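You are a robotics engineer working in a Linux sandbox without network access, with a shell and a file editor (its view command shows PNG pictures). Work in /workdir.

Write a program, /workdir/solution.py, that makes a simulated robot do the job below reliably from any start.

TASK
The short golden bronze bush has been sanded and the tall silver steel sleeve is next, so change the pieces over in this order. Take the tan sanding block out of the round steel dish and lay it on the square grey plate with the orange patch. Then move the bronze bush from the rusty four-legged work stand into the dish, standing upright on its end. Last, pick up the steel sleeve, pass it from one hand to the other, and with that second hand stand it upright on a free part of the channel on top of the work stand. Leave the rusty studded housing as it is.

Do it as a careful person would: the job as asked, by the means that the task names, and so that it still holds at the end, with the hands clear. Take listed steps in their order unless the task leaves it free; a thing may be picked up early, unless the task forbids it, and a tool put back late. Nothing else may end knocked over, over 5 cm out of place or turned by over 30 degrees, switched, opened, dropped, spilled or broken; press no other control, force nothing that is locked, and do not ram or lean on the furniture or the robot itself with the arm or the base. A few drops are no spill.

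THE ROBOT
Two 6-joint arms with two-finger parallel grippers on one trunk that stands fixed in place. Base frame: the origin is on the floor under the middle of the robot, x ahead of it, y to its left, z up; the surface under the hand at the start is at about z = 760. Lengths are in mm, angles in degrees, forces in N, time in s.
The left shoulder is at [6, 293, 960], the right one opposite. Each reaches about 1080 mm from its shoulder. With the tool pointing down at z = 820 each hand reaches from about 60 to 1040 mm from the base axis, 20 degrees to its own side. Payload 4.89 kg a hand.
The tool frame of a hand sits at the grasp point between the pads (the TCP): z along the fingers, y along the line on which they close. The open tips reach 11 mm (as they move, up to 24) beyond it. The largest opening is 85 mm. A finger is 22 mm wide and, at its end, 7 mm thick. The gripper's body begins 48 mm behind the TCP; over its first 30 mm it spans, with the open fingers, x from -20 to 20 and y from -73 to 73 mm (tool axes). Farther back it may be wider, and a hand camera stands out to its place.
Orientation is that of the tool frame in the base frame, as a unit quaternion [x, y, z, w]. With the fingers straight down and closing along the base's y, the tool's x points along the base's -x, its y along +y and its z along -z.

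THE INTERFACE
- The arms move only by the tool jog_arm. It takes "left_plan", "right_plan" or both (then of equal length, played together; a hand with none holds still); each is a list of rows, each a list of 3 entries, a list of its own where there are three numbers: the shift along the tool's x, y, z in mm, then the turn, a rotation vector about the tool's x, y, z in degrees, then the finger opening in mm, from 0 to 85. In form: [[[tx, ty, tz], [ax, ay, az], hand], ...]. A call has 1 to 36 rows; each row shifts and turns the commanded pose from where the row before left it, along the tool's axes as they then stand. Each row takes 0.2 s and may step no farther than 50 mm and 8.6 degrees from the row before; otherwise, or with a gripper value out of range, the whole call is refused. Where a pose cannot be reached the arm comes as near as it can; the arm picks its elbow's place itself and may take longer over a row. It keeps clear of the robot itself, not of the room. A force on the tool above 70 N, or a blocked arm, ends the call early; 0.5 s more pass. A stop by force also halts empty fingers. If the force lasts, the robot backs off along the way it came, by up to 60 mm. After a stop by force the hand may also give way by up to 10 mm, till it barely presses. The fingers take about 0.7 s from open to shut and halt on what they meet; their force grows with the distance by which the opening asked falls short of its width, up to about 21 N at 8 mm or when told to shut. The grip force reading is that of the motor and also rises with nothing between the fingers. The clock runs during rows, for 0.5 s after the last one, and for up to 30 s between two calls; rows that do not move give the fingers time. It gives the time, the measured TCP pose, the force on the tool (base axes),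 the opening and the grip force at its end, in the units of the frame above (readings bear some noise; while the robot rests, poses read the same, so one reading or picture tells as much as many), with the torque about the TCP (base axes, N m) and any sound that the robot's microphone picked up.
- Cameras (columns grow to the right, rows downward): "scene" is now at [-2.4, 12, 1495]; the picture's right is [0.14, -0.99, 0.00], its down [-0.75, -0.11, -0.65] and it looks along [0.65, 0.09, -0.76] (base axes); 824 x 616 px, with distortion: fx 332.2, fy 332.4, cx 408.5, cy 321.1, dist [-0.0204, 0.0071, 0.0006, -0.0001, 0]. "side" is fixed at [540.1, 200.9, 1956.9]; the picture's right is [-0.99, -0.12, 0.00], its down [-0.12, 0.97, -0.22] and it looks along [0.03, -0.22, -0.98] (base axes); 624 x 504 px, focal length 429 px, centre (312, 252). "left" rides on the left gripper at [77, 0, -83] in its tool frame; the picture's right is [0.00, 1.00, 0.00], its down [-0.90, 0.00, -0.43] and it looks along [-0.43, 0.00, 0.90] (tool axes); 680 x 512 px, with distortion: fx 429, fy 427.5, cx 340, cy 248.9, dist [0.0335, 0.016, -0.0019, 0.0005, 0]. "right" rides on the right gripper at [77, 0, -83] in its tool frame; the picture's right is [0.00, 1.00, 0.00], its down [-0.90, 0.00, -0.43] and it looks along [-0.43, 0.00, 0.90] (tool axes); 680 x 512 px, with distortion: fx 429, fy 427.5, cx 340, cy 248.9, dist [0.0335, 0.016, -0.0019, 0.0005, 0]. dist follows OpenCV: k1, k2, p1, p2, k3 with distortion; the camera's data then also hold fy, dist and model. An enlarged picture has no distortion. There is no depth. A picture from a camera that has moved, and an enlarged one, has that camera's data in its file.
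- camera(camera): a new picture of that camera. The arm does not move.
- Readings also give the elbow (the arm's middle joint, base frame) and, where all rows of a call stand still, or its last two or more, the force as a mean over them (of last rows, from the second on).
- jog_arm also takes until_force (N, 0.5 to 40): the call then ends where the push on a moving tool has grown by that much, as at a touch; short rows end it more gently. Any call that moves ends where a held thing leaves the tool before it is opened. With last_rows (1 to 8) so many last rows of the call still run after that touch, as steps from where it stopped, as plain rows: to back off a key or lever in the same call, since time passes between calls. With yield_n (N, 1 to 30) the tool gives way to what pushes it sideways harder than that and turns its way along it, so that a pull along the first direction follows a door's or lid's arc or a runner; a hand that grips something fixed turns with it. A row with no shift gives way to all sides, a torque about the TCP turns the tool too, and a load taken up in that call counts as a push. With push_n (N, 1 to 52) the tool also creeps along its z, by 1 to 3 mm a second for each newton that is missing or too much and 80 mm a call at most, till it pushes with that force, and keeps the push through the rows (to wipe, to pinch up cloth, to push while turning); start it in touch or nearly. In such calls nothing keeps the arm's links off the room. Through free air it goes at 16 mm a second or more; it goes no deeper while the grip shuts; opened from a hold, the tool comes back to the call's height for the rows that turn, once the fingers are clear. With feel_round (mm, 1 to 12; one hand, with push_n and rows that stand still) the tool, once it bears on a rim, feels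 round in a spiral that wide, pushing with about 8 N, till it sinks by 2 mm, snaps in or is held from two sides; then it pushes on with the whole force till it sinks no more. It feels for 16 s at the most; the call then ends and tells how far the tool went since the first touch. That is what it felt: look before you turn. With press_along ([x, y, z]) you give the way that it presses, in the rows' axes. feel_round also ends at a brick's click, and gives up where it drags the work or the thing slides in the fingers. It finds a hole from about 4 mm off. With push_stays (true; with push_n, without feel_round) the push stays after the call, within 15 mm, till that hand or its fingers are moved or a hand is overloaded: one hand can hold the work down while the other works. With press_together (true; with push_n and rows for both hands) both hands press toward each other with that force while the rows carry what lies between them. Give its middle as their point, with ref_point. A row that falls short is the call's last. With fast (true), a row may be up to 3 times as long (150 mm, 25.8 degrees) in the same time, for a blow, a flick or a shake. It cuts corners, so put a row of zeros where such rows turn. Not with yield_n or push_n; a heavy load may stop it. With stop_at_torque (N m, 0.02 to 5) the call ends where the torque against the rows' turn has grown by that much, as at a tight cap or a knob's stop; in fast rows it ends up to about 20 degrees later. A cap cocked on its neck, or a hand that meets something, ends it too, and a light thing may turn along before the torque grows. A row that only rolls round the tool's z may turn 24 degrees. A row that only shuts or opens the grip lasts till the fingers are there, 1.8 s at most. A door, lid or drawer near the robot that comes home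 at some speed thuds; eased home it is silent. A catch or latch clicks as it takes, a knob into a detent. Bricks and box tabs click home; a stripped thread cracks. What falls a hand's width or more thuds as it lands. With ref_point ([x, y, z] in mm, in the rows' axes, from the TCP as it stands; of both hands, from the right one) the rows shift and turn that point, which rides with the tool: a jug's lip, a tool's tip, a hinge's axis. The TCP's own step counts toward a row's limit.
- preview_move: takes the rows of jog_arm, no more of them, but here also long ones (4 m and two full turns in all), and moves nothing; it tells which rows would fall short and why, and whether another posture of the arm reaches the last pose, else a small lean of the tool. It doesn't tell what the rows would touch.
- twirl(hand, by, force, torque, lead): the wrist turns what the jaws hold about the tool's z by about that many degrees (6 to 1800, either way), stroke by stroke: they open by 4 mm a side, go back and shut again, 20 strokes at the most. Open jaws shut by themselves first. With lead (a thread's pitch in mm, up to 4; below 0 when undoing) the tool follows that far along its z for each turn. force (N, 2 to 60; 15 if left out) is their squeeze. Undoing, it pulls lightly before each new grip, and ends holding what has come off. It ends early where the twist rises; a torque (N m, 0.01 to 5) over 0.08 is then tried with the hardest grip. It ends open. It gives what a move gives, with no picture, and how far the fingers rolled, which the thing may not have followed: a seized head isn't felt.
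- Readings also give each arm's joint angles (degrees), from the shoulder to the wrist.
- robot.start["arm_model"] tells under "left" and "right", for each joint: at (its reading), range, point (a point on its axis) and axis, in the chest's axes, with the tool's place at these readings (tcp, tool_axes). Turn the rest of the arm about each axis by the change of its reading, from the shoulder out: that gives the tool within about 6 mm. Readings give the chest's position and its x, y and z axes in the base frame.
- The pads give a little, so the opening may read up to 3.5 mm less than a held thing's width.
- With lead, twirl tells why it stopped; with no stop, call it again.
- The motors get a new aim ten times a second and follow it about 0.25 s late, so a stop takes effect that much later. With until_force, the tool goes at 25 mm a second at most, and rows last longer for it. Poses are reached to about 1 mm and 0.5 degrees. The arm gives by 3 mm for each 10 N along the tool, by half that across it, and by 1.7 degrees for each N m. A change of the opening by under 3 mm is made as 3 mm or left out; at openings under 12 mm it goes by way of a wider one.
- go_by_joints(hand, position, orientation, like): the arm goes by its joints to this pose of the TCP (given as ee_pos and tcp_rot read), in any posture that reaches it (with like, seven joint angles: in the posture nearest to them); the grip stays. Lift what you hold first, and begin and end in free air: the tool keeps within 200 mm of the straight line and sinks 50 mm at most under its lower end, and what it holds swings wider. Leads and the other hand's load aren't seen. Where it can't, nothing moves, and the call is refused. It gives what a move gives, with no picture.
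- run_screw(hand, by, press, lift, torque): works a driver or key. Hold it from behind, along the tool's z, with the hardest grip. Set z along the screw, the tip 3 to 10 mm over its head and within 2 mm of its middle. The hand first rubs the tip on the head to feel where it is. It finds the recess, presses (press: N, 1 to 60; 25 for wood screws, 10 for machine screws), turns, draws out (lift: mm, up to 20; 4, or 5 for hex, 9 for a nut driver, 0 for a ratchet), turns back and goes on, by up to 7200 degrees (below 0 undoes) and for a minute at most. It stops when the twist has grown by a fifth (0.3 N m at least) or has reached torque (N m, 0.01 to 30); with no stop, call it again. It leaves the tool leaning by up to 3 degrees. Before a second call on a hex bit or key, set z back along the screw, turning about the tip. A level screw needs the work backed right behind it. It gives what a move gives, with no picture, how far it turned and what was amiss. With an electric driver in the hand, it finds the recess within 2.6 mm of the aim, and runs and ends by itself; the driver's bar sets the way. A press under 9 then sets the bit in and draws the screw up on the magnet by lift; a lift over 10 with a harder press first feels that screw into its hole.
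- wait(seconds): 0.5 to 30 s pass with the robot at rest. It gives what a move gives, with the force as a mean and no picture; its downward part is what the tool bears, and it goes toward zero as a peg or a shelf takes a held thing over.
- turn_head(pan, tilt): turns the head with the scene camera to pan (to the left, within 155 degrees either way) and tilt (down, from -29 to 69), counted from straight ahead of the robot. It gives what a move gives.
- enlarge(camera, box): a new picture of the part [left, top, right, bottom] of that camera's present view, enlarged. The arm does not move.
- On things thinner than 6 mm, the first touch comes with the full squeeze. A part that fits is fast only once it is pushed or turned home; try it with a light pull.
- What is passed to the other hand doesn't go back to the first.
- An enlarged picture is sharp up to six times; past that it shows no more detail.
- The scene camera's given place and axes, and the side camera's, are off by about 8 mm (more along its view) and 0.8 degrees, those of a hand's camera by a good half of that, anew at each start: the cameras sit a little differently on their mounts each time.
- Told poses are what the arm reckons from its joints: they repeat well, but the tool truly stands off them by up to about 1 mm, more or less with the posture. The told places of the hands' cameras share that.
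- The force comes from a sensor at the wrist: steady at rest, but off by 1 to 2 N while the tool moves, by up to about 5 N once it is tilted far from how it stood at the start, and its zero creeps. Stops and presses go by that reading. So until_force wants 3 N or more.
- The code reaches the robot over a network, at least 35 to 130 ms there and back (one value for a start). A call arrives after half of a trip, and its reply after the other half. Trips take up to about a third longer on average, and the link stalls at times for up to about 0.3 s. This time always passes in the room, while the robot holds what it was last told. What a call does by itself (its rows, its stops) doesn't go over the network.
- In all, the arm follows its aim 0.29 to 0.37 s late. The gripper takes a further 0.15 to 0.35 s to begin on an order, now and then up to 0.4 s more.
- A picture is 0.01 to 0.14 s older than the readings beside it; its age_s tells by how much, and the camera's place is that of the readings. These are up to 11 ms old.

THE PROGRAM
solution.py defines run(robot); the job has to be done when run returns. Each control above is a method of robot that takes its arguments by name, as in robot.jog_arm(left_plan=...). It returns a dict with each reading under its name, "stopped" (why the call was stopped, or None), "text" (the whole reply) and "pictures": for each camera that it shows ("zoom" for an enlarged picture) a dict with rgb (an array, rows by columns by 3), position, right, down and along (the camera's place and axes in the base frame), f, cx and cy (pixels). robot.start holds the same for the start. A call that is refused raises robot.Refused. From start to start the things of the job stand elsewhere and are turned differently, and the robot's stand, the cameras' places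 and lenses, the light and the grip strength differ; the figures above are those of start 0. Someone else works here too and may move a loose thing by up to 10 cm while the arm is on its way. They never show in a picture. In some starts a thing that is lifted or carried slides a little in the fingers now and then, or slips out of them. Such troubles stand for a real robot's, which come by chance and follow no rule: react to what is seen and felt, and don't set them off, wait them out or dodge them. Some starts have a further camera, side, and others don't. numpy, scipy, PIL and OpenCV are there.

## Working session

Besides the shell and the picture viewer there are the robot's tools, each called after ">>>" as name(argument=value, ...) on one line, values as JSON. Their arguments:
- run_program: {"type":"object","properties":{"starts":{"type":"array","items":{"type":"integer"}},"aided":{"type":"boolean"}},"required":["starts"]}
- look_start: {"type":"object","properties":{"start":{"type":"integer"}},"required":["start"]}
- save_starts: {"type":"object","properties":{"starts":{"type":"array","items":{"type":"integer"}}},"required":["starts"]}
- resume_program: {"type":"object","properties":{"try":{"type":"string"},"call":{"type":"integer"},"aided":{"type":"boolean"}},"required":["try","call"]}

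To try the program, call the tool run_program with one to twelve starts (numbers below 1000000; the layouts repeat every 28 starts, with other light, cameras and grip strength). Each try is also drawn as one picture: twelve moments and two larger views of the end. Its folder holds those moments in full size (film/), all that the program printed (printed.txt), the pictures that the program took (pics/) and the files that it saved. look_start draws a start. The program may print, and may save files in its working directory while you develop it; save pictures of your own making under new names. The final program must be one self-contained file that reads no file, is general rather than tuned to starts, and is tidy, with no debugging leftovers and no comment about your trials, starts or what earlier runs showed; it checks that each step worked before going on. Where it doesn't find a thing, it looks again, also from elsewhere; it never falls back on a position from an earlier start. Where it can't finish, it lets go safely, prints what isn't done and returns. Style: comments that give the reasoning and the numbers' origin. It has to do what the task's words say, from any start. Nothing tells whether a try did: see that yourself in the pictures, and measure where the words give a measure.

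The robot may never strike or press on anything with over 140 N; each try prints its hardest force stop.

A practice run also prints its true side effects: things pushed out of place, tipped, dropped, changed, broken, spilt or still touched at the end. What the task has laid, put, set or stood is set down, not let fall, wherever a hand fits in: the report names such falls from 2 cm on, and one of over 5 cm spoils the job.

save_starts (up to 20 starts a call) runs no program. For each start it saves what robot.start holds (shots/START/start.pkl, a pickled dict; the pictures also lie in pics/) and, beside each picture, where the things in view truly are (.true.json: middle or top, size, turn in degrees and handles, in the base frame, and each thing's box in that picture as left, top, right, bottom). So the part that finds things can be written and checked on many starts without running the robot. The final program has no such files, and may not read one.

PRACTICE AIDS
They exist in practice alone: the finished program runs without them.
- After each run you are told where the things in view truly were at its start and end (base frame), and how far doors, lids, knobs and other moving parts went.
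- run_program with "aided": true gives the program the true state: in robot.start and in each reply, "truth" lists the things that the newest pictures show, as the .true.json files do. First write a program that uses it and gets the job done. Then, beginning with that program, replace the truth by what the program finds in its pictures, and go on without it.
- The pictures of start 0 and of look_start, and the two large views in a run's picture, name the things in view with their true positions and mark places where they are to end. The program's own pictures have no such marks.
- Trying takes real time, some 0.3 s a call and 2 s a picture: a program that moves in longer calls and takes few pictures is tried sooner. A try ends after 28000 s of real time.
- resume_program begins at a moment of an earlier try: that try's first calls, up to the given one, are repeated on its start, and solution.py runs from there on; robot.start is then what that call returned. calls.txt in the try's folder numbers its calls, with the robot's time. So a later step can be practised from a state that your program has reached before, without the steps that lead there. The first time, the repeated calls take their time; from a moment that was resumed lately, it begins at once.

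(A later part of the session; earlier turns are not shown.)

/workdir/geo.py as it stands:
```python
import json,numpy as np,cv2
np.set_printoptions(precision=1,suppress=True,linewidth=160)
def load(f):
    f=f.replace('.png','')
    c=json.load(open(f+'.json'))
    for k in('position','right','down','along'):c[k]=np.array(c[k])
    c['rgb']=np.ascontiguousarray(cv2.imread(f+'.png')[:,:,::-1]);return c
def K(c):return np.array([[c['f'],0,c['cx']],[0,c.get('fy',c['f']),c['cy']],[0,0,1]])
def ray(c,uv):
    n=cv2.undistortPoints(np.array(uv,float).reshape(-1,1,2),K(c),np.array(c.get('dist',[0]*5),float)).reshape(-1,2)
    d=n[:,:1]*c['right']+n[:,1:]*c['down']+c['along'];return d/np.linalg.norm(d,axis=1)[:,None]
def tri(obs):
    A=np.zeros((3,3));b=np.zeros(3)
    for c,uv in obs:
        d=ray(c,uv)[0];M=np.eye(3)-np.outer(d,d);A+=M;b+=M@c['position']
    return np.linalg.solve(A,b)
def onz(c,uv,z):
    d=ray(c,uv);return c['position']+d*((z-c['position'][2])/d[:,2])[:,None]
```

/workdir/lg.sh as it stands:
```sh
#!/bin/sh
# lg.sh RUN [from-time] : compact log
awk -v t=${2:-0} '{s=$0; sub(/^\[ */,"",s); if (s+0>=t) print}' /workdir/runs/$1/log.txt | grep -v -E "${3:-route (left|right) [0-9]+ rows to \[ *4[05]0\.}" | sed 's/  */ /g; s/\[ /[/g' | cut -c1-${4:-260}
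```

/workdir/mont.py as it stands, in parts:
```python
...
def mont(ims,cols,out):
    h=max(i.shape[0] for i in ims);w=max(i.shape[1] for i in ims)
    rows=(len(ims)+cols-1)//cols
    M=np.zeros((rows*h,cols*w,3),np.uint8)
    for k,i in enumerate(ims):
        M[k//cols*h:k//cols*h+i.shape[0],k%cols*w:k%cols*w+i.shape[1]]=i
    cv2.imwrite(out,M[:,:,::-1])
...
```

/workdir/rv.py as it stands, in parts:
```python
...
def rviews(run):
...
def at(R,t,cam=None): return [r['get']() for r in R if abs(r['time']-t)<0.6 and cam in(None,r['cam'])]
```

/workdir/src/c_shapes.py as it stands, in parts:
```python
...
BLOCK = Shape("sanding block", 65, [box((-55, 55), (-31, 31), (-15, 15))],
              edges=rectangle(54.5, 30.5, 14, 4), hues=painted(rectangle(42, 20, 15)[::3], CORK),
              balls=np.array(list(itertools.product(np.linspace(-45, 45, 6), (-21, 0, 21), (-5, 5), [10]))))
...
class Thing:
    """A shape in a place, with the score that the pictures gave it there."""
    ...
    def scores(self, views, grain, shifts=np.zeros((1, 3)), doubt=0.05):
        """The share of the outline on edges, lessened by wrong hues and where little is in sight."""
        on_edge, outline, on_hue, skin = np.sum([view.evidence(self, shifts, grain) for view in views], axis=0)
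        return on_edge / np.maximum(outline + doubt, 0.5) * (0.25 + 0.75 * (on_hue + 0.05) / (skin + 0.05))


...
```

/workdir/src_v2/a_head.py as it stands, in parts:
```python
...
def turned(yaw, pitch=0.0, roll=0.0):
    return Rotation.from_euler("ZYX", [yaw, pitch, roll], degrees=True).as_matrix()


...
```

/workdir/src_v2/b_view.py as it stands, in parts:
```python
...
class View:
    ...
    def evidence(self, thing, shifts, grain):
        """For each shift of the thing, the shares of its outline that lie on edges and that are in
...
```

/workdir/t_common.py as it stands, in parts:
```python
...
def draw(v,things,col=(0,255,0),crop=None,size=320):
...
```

View /workdir/runs/020_start20/film.png

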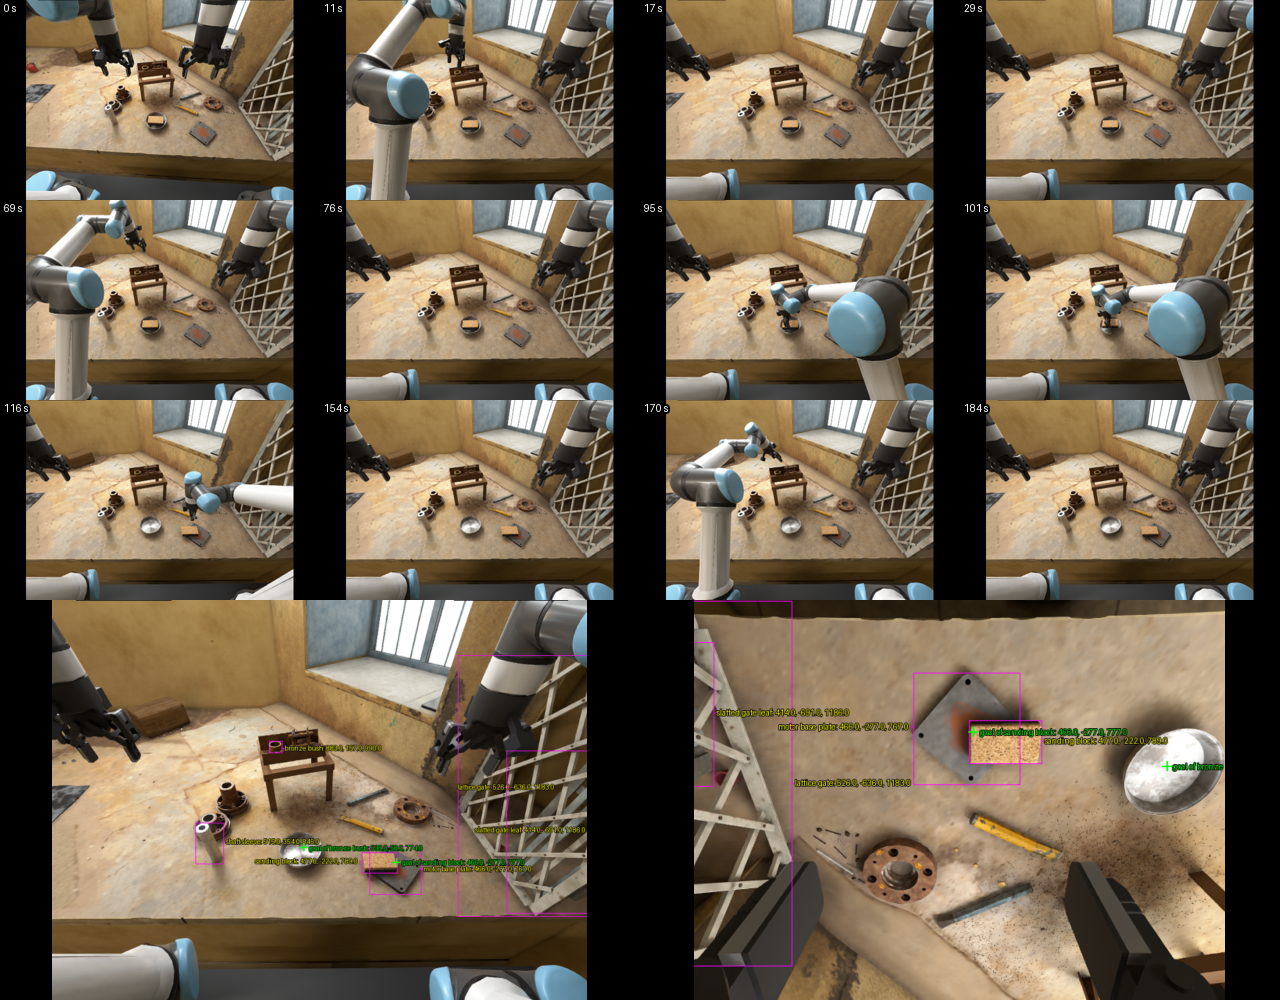

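```bash
cd /workdir && cat rv.py rp.py mm.py ed.py && ./lg.sh 020_start20 112 | head -14
```

```text
from t_common import *
import pickle,os
from numpy import array
def rviews(run):
    d=f'/workdir/runs/{run}';recs=[];f=open(d+'/views.pkl','rb')
    try:
        while 1: recs.append(pickle.load(f))
    except EOFError: pass
    files=[x for x in sorted(glob.glob(d+'/pics/*.png'),key=lambda x:int(os.path.basename(x).split('_')[0])) if not os.path.basename(x).startswith('000')]
    if os.path.exists(d+'/mounts.pkl'): m=pickle.load(open(d+'/mounts.pkl','rb'))
    else:
        s=[l for l in open(d+'/log.txt') if 'mounts' in l][0];m=eval(s[s.index('{'):s.index('}')+1])
    out=[]
    for r,x in zip(recs,files):
        assert x.endswith(r['key']+'.png'),(x,r['key'])
        r['file']=x;r['get']=lambda r=r,x=x:View(load(x),m[r['cam']]).without(r['hiding']);out.append(r)
    return out,m
def at(R,t,cam=None): return [r['get']() for r in R if abs(r['time']-t)<0.6 and cam in(None,r['cam'])]
from rv import *
def mkroom(run, things, poses):
    rd={}
    def setp(n,p,w=85):
        p=np.array(p,float); rd[n+'_ee_pos']=p[:3]; rd[n+'_tcp_rot']=Rotation.from_matrix(tool_axes(p)).as_quat(); rd[n+'_gripper_width']=w
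    for n,p in {**PARKED,**poses}.items(): setp(n,p)
    arms=[Arm(None,rd,n) for n in('left','right')]
    room=Room(arms); c,room.bare,room.fence=pickle.load(open(f'/workdir/runs/{run}/clutter.pkl','rb'))
    room.clutter=np.repeat(c.astype(np.float32),2,axis=2)
    for sh,c,yaw,*lean in things: room.things[sh]=Thing(sh,c,turned(yaw,*lean))
    return room,arms,setp
import sys,cv2,numpy as np
from mont import mont
out=sys.argv[1];cols=int(sys.argv[2]);sc=float(sys.argv[3])
ims=[]
for f in sys.argv[4:]:
    im=cv2.imread(f)[:,:,::-1]
    im=np.ascontiguousarray(cv2.resize(im,None,fx=sc,fy=sc,interpolation=cv2.INTER_AREA if sc<1 else cv2.INTER_CUBIC))
    cv2.putText(im,'/'.join(f.split('/')[-3::2])[:-4],(3,14),0,0.45,(0,255,0),1)
    ims.append(im)
mont(ims,cols,out)
A,B,C,D,E_,F=['/workdir/src/'+x for x in('a_head.py','b_view.py','c_shapes.py','d_arm.py','e_room.py','f_job.py')]
def sub(f,a,b):
    s=open(f).read(); assert s.count(a)==1,(f,a,s.count(a)); open(f,'w').write(s.replace(a,b))
def between(f,a,b,new):
    s=open(f).read(); assert s.count(a)==1,(a,s.count(a)); i=s.index(a); j=s.index(b,i); open(f,'w').write(s[:i]+new+s[j:])
[116.4] jog right 10 [476.8 -212.8 934.5 90.4 -10.3] w0.0 F[0.5 0. -0.2] 
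[119.7] jog right 13 [399.3 -299.6 1229.3 -0.5 0.2] w0.0 F[0.7 0.9 0. ] 
[121.6] jog right 2 [399.3 -299.5 1229.3 -0.3 0.2] w85.0 F[0.8 1. 0. ] 
[121.6] guesses 2v None block[1058.1 78.5 980. ] lean0 yaw15 s0.66 | block[1041.7 49.1 980. ] lean0 yaw104 s0.66 | block[476.3 -221.7 789. ] lean0 yaw90 s0.64 (12.4s)
[121.6] route left 15 rows to [952.1 184.5 1103.4 -45. 35. ] gap [100. 100. 100. 100. 100. 100. 100. 89. 85. 100. 83. 96. 77. 65. 62.] 
[139.0] jog left 15 [952.8 185.8 1106.9 -45. 35. ] w85.0 F[1.3 -1. -0.7] 
[139.0] route left 5 rows to [936.2 111.2 1127.5 -15. 25. ] gap [63. 68. 65. 62. 47.] 
[141.8] jog left 5 [936.4 111.3 1127.2 -15.1 25.4] w85.0 F[1.1 -1. -0.3] 
[141.8] route left 5 rows to [952.1 184.5 1103.4 -45. 35. ] gap [62. 65. 67. 62. 62.] 
[143.7] jog left 5 [951.8 184.2 1103.1 -44.7 34.8] w85.0 F[1.9 -0.2 -0.4] 
[143.7] guesses 3v [1058.1 78.5 980. ] block[1072.7 110.5 990.7] lean27 yaw42 s0.63 | block[1043.2 110.8 999.7] lean26 yaw32 s0.60 | block[1052.9 121.6 1001. ] lean26 yaw-30 s0.58 (6.4s)
[154.0] jog left 15 [450.6 421.3 1229.6 -0.1 0.2] w85.0 F[0.2 -0.6 0. ] 
[154.0] tracked 2v OK stand[901. 89.2 965. ] lean0 yaw15 s0.69 d[-0.2 -0.7 0. ] vis2.0 far0.69@1 
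[154.0] tracked 2v OK dish[529.9 49.1 774. ] lean0 yaw0 s0.67 d[0.2 0.4 0. ] vis2.0 far0.67@0 
```

```bash
cd /workdir && cat t_common.py mont.py && cat > e4.py <<'E'
from rv import *
R,m=rviews('020_start20')
print([(r['time'],r['cam']) for r in R][-16:])
E
python e4.py
```

```text
import glob,json,time,sys,re
import numpy as np,cv2
np.set_printoptions(precision=1,suppress=True,linewidth=170)
G={}
for f in sorted(glob.glob('/workdir/src/*.py')): exec(compile(open(f).read(),f,'exec'),G)
globals().update({k:v for k,v in G.items() if not k.startswith('__')})
from geo import load
from mont import mont
import plan0
def own_balls(p,w=85):
    # the hand's own balls from the told camera pose
    A=np.array([p['right'],p['down'],p['along']]).T
    C=np.array([[0,1,0],[-.9027,0,-.4303],[-.4303,0,.9027]]).T
    R=A@C.T;t=p['position']-R@[77,0,-83]
    B=plan0.gripper_balls(w)[:-2];return np.c_[t+B[:,:3]@R.T,B[:,3]]
def pic(f,mounts={},w=85):
    p=load(f);cam=f.split('_')[-1].replace('.png','').replace('zoom','scene')
    v=View(p,mounts.get(cam,np.zeros(6))).without(own_balls(p,w) if cam in('left','right') else ());v.cam=cam;v.name=f;return v
def truth(s):
    th={}
    for f in glob.glob(f'/workdir/shots/{s%28}/pics/*.true.json'):
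        for t in json.load(open(f))['things']: th[t['name'].split()[-1]]=dict(t,c=np.array(t.get('centre',t.get('top'))))
    return th
def draw(v,things,col=(0,255,0),crop=None,size=320):
    im=np.clip(np.exp(v.log)-12,0,255).astype(np.uint8);im[v.free==0]//=2;sc=1
    if crop is not None:
        (u,w),d=v.project(np.array(crop[0],float));h=crop[1]*v.matrix[0,0]/max(d,1);sc=size/2/h
        im=cv2.warpAffine(im,np.array([[sc,0,size/2-sc*u],[0,sc,size/2-sc*w]]),(size,size),flags=cv2.INTER_CUBIC);o=np.array([size/2-sc*u,size/2-sc*w])
    else:o=0
    for t in things:
        q=t.shape.outline(t.local(v.position));p,s=t.placed(q[:,:3]),q[:,3:]@t.axes.T
        for a,b in zip(v.project(p-.3*s)[0]*sc+o,v.project(p+.3*s)[0]*sc+o):
            if np.abs([a,b]).max()<1e4: cv2.line(im,tuple((a*8).astype(int)),tuple((b*8).astype(int)),col,1,cv2.LINE_AA,3)
    return im
def tiles(x0,y0,x1,y1,z,r): return [(x,y,z) for x in np.arange(x0+r,x1+r,2*r) for y in np.arange(y0+r,y1+r,2*r)]
import sys,pickle,numpy as np,cv2
def mont(ims,cols,out):
    h=max(i.shape[0] for i in ims);w=max(i.shape[1] for i in ims)
    rows=(len(ims)+cols-1)//cols
    M=np.zeros((rows*h,cols*w,3),np.uint8)
    for k,i in enumerate(ims):
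        M[k//cols*h:k//cols*h+i.shape[0],k%cols*w:k%cols*w+i.shape[1]]=i
    cv2.imwrite(out,M[:,:,::-1])
if __name__=='__main__':
    for g in range(2):
        ims=[]
        for s in range(g*14,g*14+14):
            d=pickle.load(open(f'shots/{s}/start.pkl','rb'))
            im=np.ascontiguousarray(d['pictures']['scene']['rgb'][100:500,150:700])
            cv2.putText(im,str(s),(5,25),0,0.9,(255,0,0),2)
            ims.append(im)
        mont(ims,4,f'/tmp/m{g}.png')
[(88.4, 'right'), (90.5, 'right'), (92.5, 'right'), (94.6, 'right'), (96.7, 'right'), (121.6, 'scene'), (121.6, 'scene'), (139.0, 'left'), (141.8, 'left'), (143.7, 'left'), (154.0, 'scene'), (154.0, 'scene'), (154.0, 'scene'), (169.9, 'left'), (171.6, 'left'), (173.5, 'left')]
```

```bash
cd /workdir && cat > e4.py <<'E'
from rv import *
R,m=rviews('020_start20')
g=Thing(BLOCK,(1058.1,78.5,980),turned(15))
V=at(R,121.6)
ims=[draw(v,[g],crop=(g.centre,260),size=420) for v in V]
for v in V: print(v.evidence(g,np.zeros((1,3)),2.0).T*100)
g2=Thing(BLOCK,(1072.7,110.5,990.7),turned(42,27))
W=at(R,139)+at(R,141.8)+at(R,143.7)
for lean in ((27,0),(-27,0),(0,27),(0,-27)):
    g2=Thing(BLOCK,(1072.7,110.5,990.7),turned(42,*lean)); print(lean,g2.scores(W,2.0)*100)
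ims+=[draw(V[0],[g])[::1,::1][:420,:420]]
g2=max((Thing(BLOCK,(1072.7,110.5,990.7),turned(42,a,b)) for a in range(-27,28,3) for b in range(-27,28,3)),key=lambda t:t.scores(W,2.0)[0])
print(g2.scores(W,2.0)*100,g2.lean())
for v in W: print(v.evidence(g2,np.zeros((1,3)),2.0).T*100)
ims+=[draw(v,[g2],crop=(g2.centre,160),size=420) for v in W]
mont(ims,3,'o.png')
E
python e4.py
```

```text
[[21.  29.1  0.   0. ]]
[[20.4 28.5  0.   0. ]]
(27, 0) [13.7]
(-27, 0) [13.5]
(0, 27) [60.3]
(0, -27) [-2.]
[61.3] 27.15370341934491
[[ 90.1 100.  100.  100. ]]
[[ 10.1 100.   99.  100. ]]
[[ 87.2 100.  100.  100. ]]
```

View /workdir/o.png

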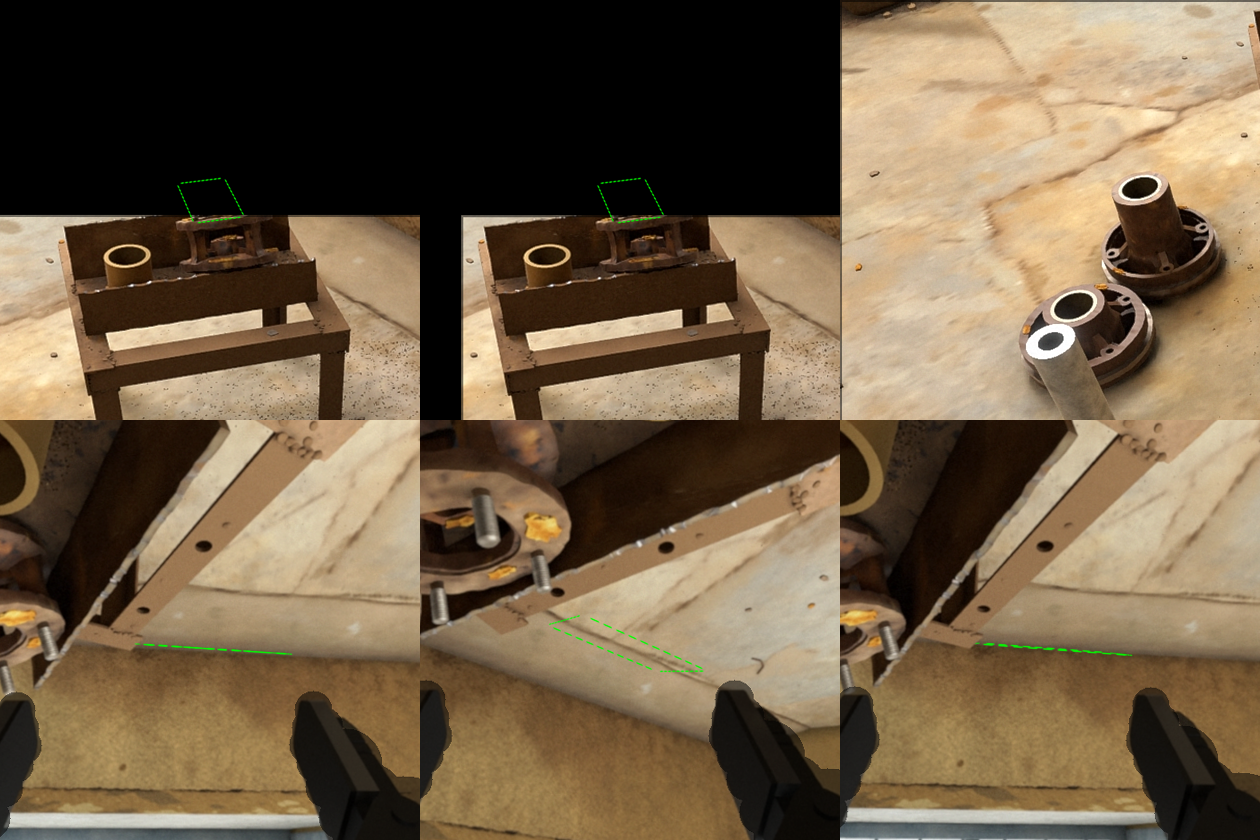

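```bash
cd /workdir && ./lg.sh 020_start22 100 "route|jog (left|right) [0-9]+ .*\] *$|2v OK" 230 | cut -c1-230 | head -120
```

```text
[102.4] plan 61 grey plate [490.8 -270.5 774. ] lean0 
[106.7] INJECT ('block', None, 0.34467642642976776) block[516.4 -64.7 849.5] lean0 yaw89 s0.00
[111.0] SETBACK let go for practice
[125.2] guesses 2v None block[480. -79.7 775. ] lean0 yaw78 s0.73 | block[482.2 -69.5 775. ] lean0 yaw78 s0.48 | block[747.8 137.1 980. ] lean0 yaw106 s0.39 (12.9s)
[147.7] guesses 3v [480. -79.7 775. ] block[480.9 -80.9 775. ] lean0 yaw78 s0.83 | block[478.2 -94.4 775. ] lean0 yaw78 s0.57 | block[499.3 -109.3 775. ] lean0 yaw168 s0.27 (1.1s)
[152.3] grips left 725 39 [257.8 0. ] o85 | 39 [257.8 -5. ] o85 | 39 [257.8 -10. ] o85 
[152.3] grips right 711 38 [77.8 0. ] o85 | 38 [77.8 -5. ] o85 | 39 [77.8 -10. ] o85 
[152.3] plan 52 grey plate [490.8 -270.5 774. ] lean0 (4.4s)
[152.3] GRASP right sanding block 52 [481.3 -79.4 791.9 77.8 -5. ] 85.0 62 0
[162.7] tracked 1v OK block[480.5 -80.9 775. ] lean0 yaw78 s0.87 d[-0.4 -0.1 0. ] vis1.0 far0.86@0 
[165.2] tracked 1v OK block[480.5 -80.5 775. ] lean0 yaw78 s0.86 d[0. 0.4 0. ] vis1.0 far0.87@0 
[167.4] tracked 1v OK block[480.8 -81.1 775. ] lean0 yaw78 s0.82 d[0.2 -0.6 0. ] vis1.0 far0.82@1 
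[169.7] tracked 1v OK block[480.7 -81.3 775. ] lean0 yaw78 s0.74 d[-0.1 -0.2 0. ] vis1.0 far0.74@0 
[171.9] tracked 1v OK block[480.2 -81.2 775. ] lean0 yaw78 s0.64 d[-0.6 -0.1 0. ] vis1.0 far0.64@1 
[174.6] plan 52 grey plate [490.8 -270.5 774. ] lean0 
[179.0] check_load block[490.6 -270.1 812.5] lean3 yaw80 s0.00 in tool [-0.7 0. 21.4] s0.57 
[182.2] check_load block[490.5 -270.8 799.4] lean0 yaw80 s0.00 in tool [-0.7 0. 21.4] s0.61 
[184.7] jog right 12 [491. -268.4 813.7 79.9 -8.3] w61.9 F[0.4 0.3 0.4] stopped in row 6 (right hand): the force on the tool changed 
[193.7] grips left 299 37 [-10. 20.] o75 | 39 [-10. 25.] o75 | 40 [-10. 15.] o75 (1.2s)
[193.7] grips right 32 85 [10. 45.] o63 | 89 [10. 50.] o63 | 94 [10. 40.] o63 
[193.7] plan 37 steel dish [530.2 49.1 774. ] lean0 (6.7s)
[193.7] GRASP left bronze bush 37 [881.7 158.1 1008.5 -10. 20. ] 75.0 49.0 0
[209.7] tracked 1v OK bush[884.3 156.7 990. ] lean0 yaw0 s0.72 d[-0.1 -0.9 0. ] vis1.0 far0.72@1 
[211.9] tracked 1v OK bush[884.4 156.5 990. ] lean0 yaw0 s0.72 d[0.1 -0.3 0. ] vis1.0 far0.72@0 
[214.2] tracked 1v OK bush[884.3 156.2 990. ] lean0 yaw0 s0.69 d[-0.1 -0.2 0. ] vis1.0 far0.69@0 
[216.4] tracked 1v OK bush[884.5 156.2 990. ] lean0 yaw0 s0.67 d[0.2 0. 0. ] vis1.0 far0.67@0 
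[218.7] tracked 1v OK bush[885.1 155.8 990. ] lean0 yaw0 s0.64 d[0.8 -0.4 0. ] vis1.0 far0.64@1 
[221.4] plan 37 steel dish [530.2 49.1 774. ] lean0 
[228.2] INJECT ('bush', None, 0.8632558582273554) bush[596. 70.2 859.3] lean0 yaw23 s0.00
[232.4] SETBACK let go for practice
[245.9] guesses 2v None bush[552.6 84.4 798.5] lean90 yaw172 s0.60 | bush[563.4 86.1 784.5] lean90 yaw172 s0.55 | bush[563.4 86.1 784.5] lean90 yaw-8 s0.55 (10.0s)
[264.1] guesses 3v [552.6 84.4 798.5] bush[553. 84.1 798.5] lean90 yaw172 s0.66 | bush[553.1 84.2 798.5] lean90 yaw-8 s0.66 | bush[556.5 96.5 808.5] lean87 yaw83 s0.27 (2.2s)
[269.5] guesses 2v None dish[533.9 60. 774. ] lean0 yaw0 s0.61 | dish[487.6 39.9 774. ] lean0 yaw0 s0.33 | dish[705.8 -247.9 774. ] lean0 yaw0 s0.23 
[279.9] guesses 3v [533.9 60. 774. ] dish[534.7 59.5 774. ] lean0 yaw0 s0.64 
[284.3] grips left 38 95 [441.5 10. ] o64 | 97 [441.5 5. ] o64 | 98 [441.5 15. ] o64 
[284.3] grips right 34 94 [441.5 10. ] o64 | 96 [441.5 5. ] o64 | 96 [441.5 15. ] o64 
[284.3] plan 94 None [614. 236. 760.] lean90 (4.8s)
[284.3] GRASP right bronze bush 94 [552.8 82.8 812.4 441.5 10. ] 64.0 50.0 0
[295.7] tracked 1v OK bush[552.2 84.8 798.5] lean90 yaw171 s0.76 d[-0.8 0.7 0. ] vis1.0 far0.77@1 
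[298.1] tracked 1v OK bush[552.2 84.6 798.5] lean90 yaw171 s0.77 d[-0. -0.2 0. ] vis1.0 far0.77@0 
[300.3] tracked 1v OK bush[552.2 84.4 798.5] lean90 yaw171 s0.76 d[-0. -0.2 0. ] vis1.0 far0.76@0 
[302.6] tracked 1v OK bush[552.4 84.2 798.5] lean90 yaw171 s0.69 d[0.2 -0.2 0. ] vis1.0 far0.69@0 
[304.9] tracked 1v OK bush[552. 84.1 798.5] lean90 yaw172 s0.63 d[-0.2 -0.2 0. ] vis1.0 far0.63@0 
[307.6] plan 94 None [614. 236. 760.] lean90 
[312.1] check_load bush[614.1 237.2 810.2] lean90 yaw170 s0.00 in tool [0.1 -0. 13.3] s0.80 
[315.1] check_load bush[614.5 235.9 794.9] lean90 yaw170 s0.00 in tool [0.1 -0. 13.3] s0.63 
[317.9] jog right 12 [614.1 233.7 797.9 80.1 9.7] w49.2 F[0.5 -0.8 -1. ] stopped in row 8 (right hand): the force on the tool changed 
[329.4] grips left 213 20 [440.1 20. ] o85 | 21 [440.1 15. ] o85 | 21 [440.1 25. ] o85 
[329.4] grips right 255 19 [440.1 20. ] o85 | 19 [440.1 25. ] o85 | 19 [440.1 15. ] o85 
[329.4] plan 38 steel dish [534.7 59.5 774. ] lean0 (7.5s)
[329.4] GRASP right bronze bush 38 [607.5 237. 792.9 170.1 -40. ] 75.0 49.0 0
[346.2] tracked 1v OK bush[613. 234.9 784.5] lean90 yaw170 s0.61 d[-1.4 -0.9 0. ] vis1.0 far0.61@2 
[348.5] tracked 1v OK bush[613.3 234.9 784.5] lean90 yaw170 s0.62 d[0.2 -0. 0. ] vis1.0 far0.63@0 
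[350.8] tracked 1v OK bush[613.3 234.8 784.5] lean90 yaw170 s0.63 d[0.1 -0. 0. ] vis1.0 far0.63@0 
[353.0] tracked 1v OK bush[613.4 234.9 784.5] lean90 yaw170 s0.62 d[0.1 0. 0. ] vis1.0 far0.62@0 
[355.3] tracked 1v OK bush[613.3 235. 784.5] lean90 yaw170 s0.65 d[-0.1 0.2 0. ] vis1.0 far0.65@0 
[358.0] plan 38 steel dish [534.7 59.5 774. ] lean0 
[364.8] check_load bush[532.7 61.5 846.2] lean4 yaw140 s0.00 in tool [0.9 -0. 15.6] s0.65 
[369.1] check_load bush[533. 60.2 809.5] lean0 yaw140 s0.00 in tool [0.9 -0. 15.6] s0.38 
[371.8] jog right 12 [542.9 51.8 809.9 140.1 54. ] w48.5 F[-2.2 0.1 -3.3] stopped in row 7 (right hand): the force on the tool changed 
[384.2] grips right 999 6 [50. 45.] o85 | 6 [70. 45.] o85 | 6 [60. 45.] o85 
[384.2] meeting [468.5 274.5 939.7 75. 45. ] 
[384.2] GRASP right steel sleeve 6 [453.1 331.7 904.7 70. 45. ] 85 40 0
[390.6] tracked 1v OK sleeve[455.3 339.5 845. ] lean0 yaw0 s0.83 d[0.3 2.5 0. ] vis1.0 far0.83@3 
[393.1] tracked 1v OK sleeve[455.2 338.7 845. ] lean0 yaw0 s0.81 d[-0.1 -0.8 0. ] vis1.0 far0.81@1 
[395.3] tracked 1v OK sleeve[454.8 337.9 845. ] lean0 yaw0 s0.78 d[-0.4 -0.9 0. ] vis1.0 far0.78@1 
[397.4] tracked 1v OK sleeve[454.7 337.5 845. ] lean0 yaw0 s0.65 d[-0.1 -0.3 0. ] vis1.0 far0.65@0 
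[399.7] tracked 1v OK sleeve[454.4 337.2 845. ] lean0 yaw0 s0.72 d[-0.4 -0.7 0. ] vis1.0 far0.72@1 
[407.2] check_load sleeve[469.2 279.9 880.6] lean0 yaw75 s0.00 in tool [38.2 0. 46.2] s0.79 
[407.2] grips left 103 68 [-90. 55.] o85 | 70 [-90. 50.] o85 | 71 [-90. 60.] o85 (1.2s)
[407.2] GRASP left steel sleeve 71 [469.2 286.9 893.3 -90. 60. ] 85 40 0
[413.7] tracked 1v OK sleeve[468.6 281.4 880.6] lean0 yaw75 s0.68 d[-0.7 1.5 0. ] vis1.0 far0.68@2 
[415.9] tracked 1v OK sleeve[468.5 281.3 880.6] lean0 yaw75 s0.65 d[-0.1 -0.1 0. ] vis1.0 far0.50@94 
[418.2] tracked 1v OK sleeve[468. 281.1 880.6] lean0 yaw75 s0.63 d[-0.5 -0.3 0. ] vis1.0 far0.64@1 
[420.4] tracked 1v OK sleeve[468.4 280.5 880.6] lean0 yaw75 s0.57 d[0.4 -0.6 0. ] vis1.0 far0.57@1 
[422.6] tracked 1v OK sleeve[468.1 280.2 880.6] lean0 yaw75 s0.58 d[0.1 -0.8 0. ] vis1.0 far0.57@6 
[434.0] check_load sleeve[469. 278.3 878.1] lean0 yaw-90 s0.00 in tool [6.3 -0. 14.6] s0.71 
[434.0] plan 71 work stand [883.5 157. 965. ] lean0 
[440.4] INJECT ('sleeve', 'left', 0.5703738547217574) sleeve[708.6 139.6 1036.5] lean0 yaw-52 s0.00
[444.6] SETBACK let go for practice
[458.3] guesses 2v None sleeve[620. 326.6 780. ] lean90 yaw175 s0.54 | sleeve[953.9 115.2 780. ] lean90 yaw105 s0.40 | sleeve[1087.1 366.9 780. ] lean90 yaw104 s0.38 (18.6s)
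[484.9] guesses 3v [620. 326.6 780. ] sleeve[619. 318.9 780. ] lean90 yaw-3 s0.64 | sleeve[619. 318.9 780. ] lean90 yaw177 s0.63 | sleeve[625.2 344.8 780. ] lean90 yaw161 s0.27 (2.2s)
[490.3] tracked 2v NO dish[530.2 48.1 774. ] lean0 yaw0 s0.11 d[-4.5 -11.4 0. ] vis2.0 far0.63@39 
[490.3] tracked 1v NO dish[530.2 48.1 774. ] lean0 yaw0 s0.10 d[-4.5 -11.4 0. ] vis1.0 far0.70@39 
[490.3] guesses 2v None dish[502.2 37.4 774. ] lean0 yaw0 s0.63 | dish[444.6 14.9 774. ] lean0 yaw0 s0.29 | dish[705.8 -247.9 774. ] lean0 yaw0 s0.22 
[504.1] guesses 3v [502.2 37.4 774. ] dish[502.8 37. 774. ] lean0 yaw0 s0.66 
[507.8] tracked 2v NO bush[510. 58.2 799. ] lean0 yaw140 s0.67 d[-23.6 -1.3 0. ] vis2.0 far0.67@24 
[507.8] tracked 1v NO bush[509.7 58.2 799. ] lean0 yaw140 s0.70 d[-23.9 -1.3 0. ] vis1.0 far0.70@24 
[507.8] guesses 2v None bush[509.9 58.2 799. ] lean0 yaw0 s0.68 | bush[519.9 59.1 785. ] lean0 yaw0 s0.63 | bush[971.8 129.8 990. ] lean0 yaw0 s0.29 
[522.5] guesses 3v [509.9 58.2 799. ] bush[510.5 58.1 799. ] lean0 yaw0 s0.70 
[526.9] grips left 82 73 [-3.5 10. ] o85 | 73 [-3.5 5. ] o85 | 74 [-3.5 0. ] o85 
[526.9] plan 79 work stand [883.5 157. 965. ] lean0 (2.3s)
[526.9] GRASP left steel sleeve 79 [557.4 322.6 790.3 -3.5 20. ] 85 40 153
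[532.2] tracked 1v OK sleeve[622. 321.3 780. ] lean90 yaw178 s0.46 d[3. 2.4 0. ] vis1.0 far0.44@2 
[534.6] tracked 1v OK sleeve[622. 321.4 780. ] lean90 yaw178 s0.44 d[0. 0.1 0. ] vis1.0 far0.53@74 
[536.9] tracked 1v NO sleeve[615.4 322.3 780. ] lean90 yaw178 s0.38 d[-6.7 0.9 0. ] vis1.0 far0.50@68 
[536.9] SETBACK the steel sleeve isn't where it was
[547.1] grips left 72 85 [-1.9 -5. ] o85 | 85 [-1.9 -10. ] o85 | 87 [-1.9 0. ] o85 
[547.1] plan 104 work stand [883.5 157. 965. ] lean0 (2.3s)
[547.1] GRASP left steel sleeve 104 [568.7 323.1 790. -1.9 -25. ] 66 40 153
[555.0] tracked 1v OK sleeve[617.6 318.7 780. ] lean90 yaw179 s0.68 d[-4.4 -2.7 0. ] vis1.0 far0.72@3 
[557.5] tracked 1v OK sleeve[608.9 320.1 780. ] lean90 yaw178 s0.74 d[-8.7 1.4 0. ] vis1.0 far0.79@8 
[559.9] tracked 1v OK sleeve[611.3 318.3 780. ] lean90 yaw176 s0.76 d[2.4 -1.8 0. ] vis1.0 far0.76@3 
[562.1] tracked 1v OK sleeve[610.7 319. 780. ] lean90 yaw177 s0.73 d[-0.6 0.7 0. ] vis1.0 far0.69@1 
[564.4] tracked 1v OK sleeve[608.1 321.5 780. ] lean90 yaw177 s0.62 d[-3.2 3.2 0. ] vis1.0 far0.61@3 
[571.9] check_load sleeve[554.4 322.9 858.4] lean4 yaw-4 s0.00 in tool [-31.1 0. 77.3] s0.53 
[571.9] plan 104 work stand [883.5 157. 965. ] lean0 
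[591.6] check_load sleeve[886.5 155.3 1083.8] lean1 yaw150 s0.00 in tool [-30.6 -0. 83.7] s0.47 
[595.7] check_load sleeve[882.2 158.1 1061.7] lean0 yaw150 s0.00 in tool [-32.2 -0. 82.1] s0.44 
[598.9] jog left 12 [882.3 157.4 1139.4 149.9 -21.2] w39.1 F[-0.2 2.2 -8.9] stopped in row 8 (left hand): the force on the tool changed 
```

```bash
cd /workdir && ./lg.sh 020_start19 330 "route|2v OK" 230 | tail -32; echo; ./lg.sh 020_start18 150 "route|jog|2v OK" 230 | head -50
```

```text
[331.4] jog left 6 [668.1 174.2 905.5 -59.9 59.9] w85.0 F[-2.4 2.7 0.5] 
[331.4] tracked 1v OK sleeve[683.4 149. 880. ] lean1 yaw105 s0.50 d[-0.3 0. 0. ] vis1.0 far0.50@0 
[333.6] jog left 6 [680. 154.7 892.8 -59.9 59.9] w85.0 F[-2.1 2.8 0.3] 
[333.6] tracked 1v OK sleeve[683.7 149.1 880. ] lean1 yaw105 s0.48 d[0.1 0.1 0. ] vis1.0 far0.47@0 
[336.0] jog left 2 [680.4 155. 892.2 -59.9 60. ] w39.8 F[-1.5 2.5 -0.3] 
[337.9] jog right 2 [687.2 142.7 940.1 104.9 45.1] w85.0 F[1.3 0.2 0.1] 
[340.2] jog right 8 [707.6 67.9 1017.1 104.8 45.1] w85.0 F[1.3 -0.1 -0.1] 
[344.6] jog right 18 [401.9 -301.3 1229.6 0.3 -0.1] w85.0 F[0.2 0.5 -0.3] 
[344.6] check_load sleeve[684. 148.7 877.4] lean1 yaw-60 s0.00 in tool [7.5 0. 12.2] s0.58 
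[344.6] plan 54 work stand [932.1 108.1 965. ] lean0 
[346.5] jog left 4 [680.1 155.4 910.8 -60. 60.1] w39.8 F[-1.9 2.8 -11.5] 
[350.4] jog left 14 [897.5 116. 1136.5 -33.4 60.4] w39.8 F[-2.5 3.5 -12.6] 
[350.4] INJECT ('sleeve', 'left', 0.8674880496681159) sleeve[903.3 112.2 1123.9] lean0 yaw-33 s0.00
[354.2] SETBACK let go for practice
[362.0] jog left 9 [868.6 135. 1216.3 -33.3 60.3] w0.0 F[-2. 3.3 0. ] 
[365.5] jog left 14 [450.1 420.3 1228. -0.1 0.5] w0.0 F[-0.6 -0.3 -0.1] 
[367.4] jog left 2 [451. 420.4 1228.1 -0. 0.3] w85.0 F[-0.3 -0.1 -0.2] 
[367.4] guesses 2v None sleeve[1021.6 104.8 985. ] lean90 yaw102 s0.73 | sleeve[1029.8 104.3 985. ] lean90 yaw94 s0.65 | sleeve[1035.3 45.9 985. ] lean90 yaw91 s0.44 (19.0s)
[391.1] jog left 14 [871. 105. 1107.4 -0.1 34.9] w85.0 F[-1.6 1.4 -0.2] 
[393.1] jog left 6 [914.8 211.6 1108.8 -45. 35. ] w85.0 F[-1.9 1.2 0. ] 
[396.4] jog left 8 [877.8 65.6 1106.6 14.8 35. ] w85.0 F[-0.2 0.9 0.1] 
[396.4] guesses 3v [1021.6 104.8 985. ] sleeve[954.4 82.7 996.8] lean81 yaw-95 s0.51 | sleeve[946.6 82.6 1001.2] lean78 yaw-100 s0.51 | sleeve[974.9 86.4 985. ] lean90 yaw102 s0.40 (14.1s)
[414.3] jog left 14 [449.2 418.3 1230. -0. 0.5] w85.0 F[-0.2 -0.3 0.1] 
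[414.3] tracked 2v NO sleeve[957.5 92.1 1001.2] lean78 yaw-102 s0.54 d[10.9 9.5 0. ] vis1.4 far0.82@66 
[414.3] tracked 1v OK sleeve[946.4 90.2 1001.2] lean78 yaw-101 s0.45 d[-0.2 7.6 0. ] vis1.0 far0.46@13 
[414.3] grips left 0 
[414.3] plan RAISED Stuck('no hand has room to take the steel sleeve and set it down')

[159.1] tracked 1v OK block[499. -195.3 775. ] lean0 yaw79 s0.76 d[-0.1 -0.3 0. ] vis1.0 far0.76@0 
[161.4] tracked 1v OK block[498. -200.2 775. ] lean0 yaw79 s0.56 d[-1. -4.8 0. ] vis1.0 far0.73@0 
[163.7] tracked 1v OK block[499. -195.5 775. ] lean0 yaw79 s0.70 d[0.2 -0.1 0. ] vis1.0 far0.71@0 
[165.9] tracked 1v OK block[498.8 -195.5 775. ] lean0 yaw79 s0.66 d[-0.2 0. 0. ] vis1.0 far0.66@0 
[168.1] tracked 1v OK block[499.1 -195.4 775. ] lean0 yaw80 s0.62 d[0. 0.1 0. ] vis1.0 far0.61@0 
[170.8] plan 49 grey plate [443.9 -314.6 774. ] lean0 
[174.8] check_load block[444.2 -313.1 814.7] lean1 yaw70 s0.00 in tool [-1.5 0. 18.4] s0.54 
[178.0] check_load block[443.6 -315.2 798.9] lean0 yaw70 s0.00 in tool [-1.5 0. 18.4] s0.53 
[189.5] grips left 168 44 [0. 30.] o75 | 45 [-10. 25.] o75 | 45 [0. 35.] o75 
[189.5] grips right 18 90 [10. 45.] o63 | 91 [10. 50.] o63 | 94 [10. 50.] o75 
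[189.5] plan 44 steel dish [580.1 0.2 774. ] lean0 (5.8s)
[189.5] GRASP left bronze bush 44 [929.7 108.2 1007.9 0. 30. ] 75.0 49.0 0
[202.9] tracked 1v OK bush[933.1 108.1 990. ] lean0 yaw0 s0.61 d[-0.7 -0.1 0. ] vis1.0 far0.60@1 
[205.3] tracked 1v OK bush[933.2 108.3 990. ] lean0 yaw0 s0.64 d[0.1 0.2 0. ] vis1.0 far0.64@0 
[207.6] tracked 1v OK bush[933. 107.7 990. ] lean0 yaw0 s0.62 d[-0.2 -0.6 0. ] vis1.0 far0.62@1 
[209.9] tracked 1v OK bush[933.7 107.8 990. ] lean0 yaw0 s0.53 d[0.7 0.1 0. ] vis1.0 far0.53@1 
[212.1] tracked 1v OK bush[933.8 107.7 990. ] lean0 yaw0 s0.43 d[0.8 0. 0. ] vis1.0 far0.32@6 
[215.0] plan 44 steel dish [580.1 0.2 774. ] lean0 
[220.9] INJECT ('bush', None, 0.6033409651928541) bush[738.3 47.5 914.4] lean0 yaw22 s0.00
[225.2] SETBACK let go for practice
[239.3] guesses 2v None bush[733.6 -67.7 785. ] lean0 yaw0 s0.68 | bush[997.5 160.8 990. ] lean0 yaw0 s0.34 | bush[941.7 -71.3 990. ] lean0 yaw0 s0.32 (1.0s)
[252.0] guesses 3v [733.6 -67.7 785. ] bush[733.8 -68.4 785. ] lean0 yaw0 s0.76 
[255.9] grips left 1860 13 [-70. 35.] o85 | 14 [-70. 30.] o85 | 14 [-80. 35.] o85 (2.3s)
[255.9] grips right 2401 13 [30. 35.] o85 | 13 [70. 35.] o85 | 14 [20. 35.] o85 (2.9s)
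[255.9] plan 13 steel dish [580.1 0.2 774. ] lean0 (7.6s)
[255.9] GRASP right bronze bush 13 [732.2 -72.7 802.6 70. 35. ] 85.0 49.0 0
[273.4] tracked 1v OK bush[733.7 -67. 785. ] lean0 yaw0 s0.71 d[-0.1 1.4 0. ] vis1.0 far0.71@1 
[275.9] tracked 1v OK bush[733.7 -67.1 785. ] lean0 yaw0 s0.70 d[0. -0.1 0. ] vis1.0 far0.70@0 
[278.1] tracked 1v OK bush[733.7 -67.2 785. ] lean0 yaw0 s0.69 d[-0. -0.1 0. ] vis1.0 far0.69@0 
[280.4] tracked 1v OK bush[733.7 -66.8 785. ] lean0 yaw0 s0.66 d[-0. 0.3 0. ] vis1.0 far0.66@0 
[282.6] tracked 1v OK bush[734. -66.5 785. ] lean0 yaw0 s0.67 d[0.3 0.7 0. ] vis1.0 far0.67@1 
[285.5] plan 13 steel dish [580.1 0.2 774. ] lean0 
[291.6] check_load bush[579.9 -0.4 848.6] lean0 yaw70 s0.00 in tool [6.3 -0. 17. ] s0.70 
[295.6] check_load bush[581.6 0.6 809.8] lean0 yaw70 s0.00 in tool [6.3 -0. 17. ] s0.62 
[307.9] grips right 2094 7 [80. 45.] o85 | 8 [90. 45.] o85 | 8 [70. 45.] o85 (1.5s)
[307.9] meeting [687.5 142.5 939.7 105. 45. ] 
[307.9] GRASP right steel sleeve 7 [404.1 137.8 904.7 80. 45. ] 85 40 0
[314.3] tracked 1v OK sleeve[405.7 145. 845. ] lean0 yaw0 s0.83 d[0.6 1.7 0. ] vis1.0 far0.83@2 
[316.8] tracked 1v OK sleeve[406.1 145.3 845. ] lean0 yaw0 s0.83 d[0.4 0.3 0. ] vis1.0 far0.83@0 
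[319.1] tracked 1v OK sleeve[406. 145.5 845. ] lean0 yaw0 s0.77 d[-0.1 0.2 0. ] vis1.0 far0.58@106 
[321.3] tracked 1v OK sleeve[405.8 143.5 845. ] lean0 yaw0 s0.77 d[-0.2 -2. 0. ] vis1.0 far0.77@2 
[323.5] tracked 1v OK sleeve[405.8 143.2 845. ] lean0 yaw0 s0.72 d[-0.2 -2.3 0. ] vis1.0 far0.61@2 
[341.1] check_load sleeve[686.4 146.8 876.8] lean2 yaw105 s0.00 in tool [40.2 -0. 46.8] s0.65 
[341.1] grips left 105 50 [-60. 55.] o85 | 50 [-60. 60.] o85 | 51 [-70. 50.] o85 (1.8s)
[341.1] GRASP left steel sleeve 50 [683.1 152.5 891.3 -60. 60. ] 85 40 0
[347.9] tracked 1v OK sleeve[690.2 143.6 876.8] lean2 yaw105 s0.59 d[3.8 -3.2 0. ] vis1.0 far0.60@2 
[350.6] tracked 1v OK sleeve[687.8 147.8 876.8] lean2 yaw105 s0.53 d[-2.4 4.2 0. ] vis1.0 far0.53@2 
[352.8] tracked 1v OK sleeve[687.3 148.1 876.8] lean2 yaw105 s0.52 d[-0.5 0.3 0. ] vis1.0 far0.43@96 
[355.0] tracked 1v OK sleeve[688.2 146.7 876.8] lean2 yaw105 s0.56 d[0.9 -1.4 0. ] vis1.0 far0.54@8 
[357.3] tracked 1v OK sleeve[688. 146.9 876.8] lean2 yaw105 s0.54 d[0.7 -1.2 0. ] vis1.0 far0.54@2 
```

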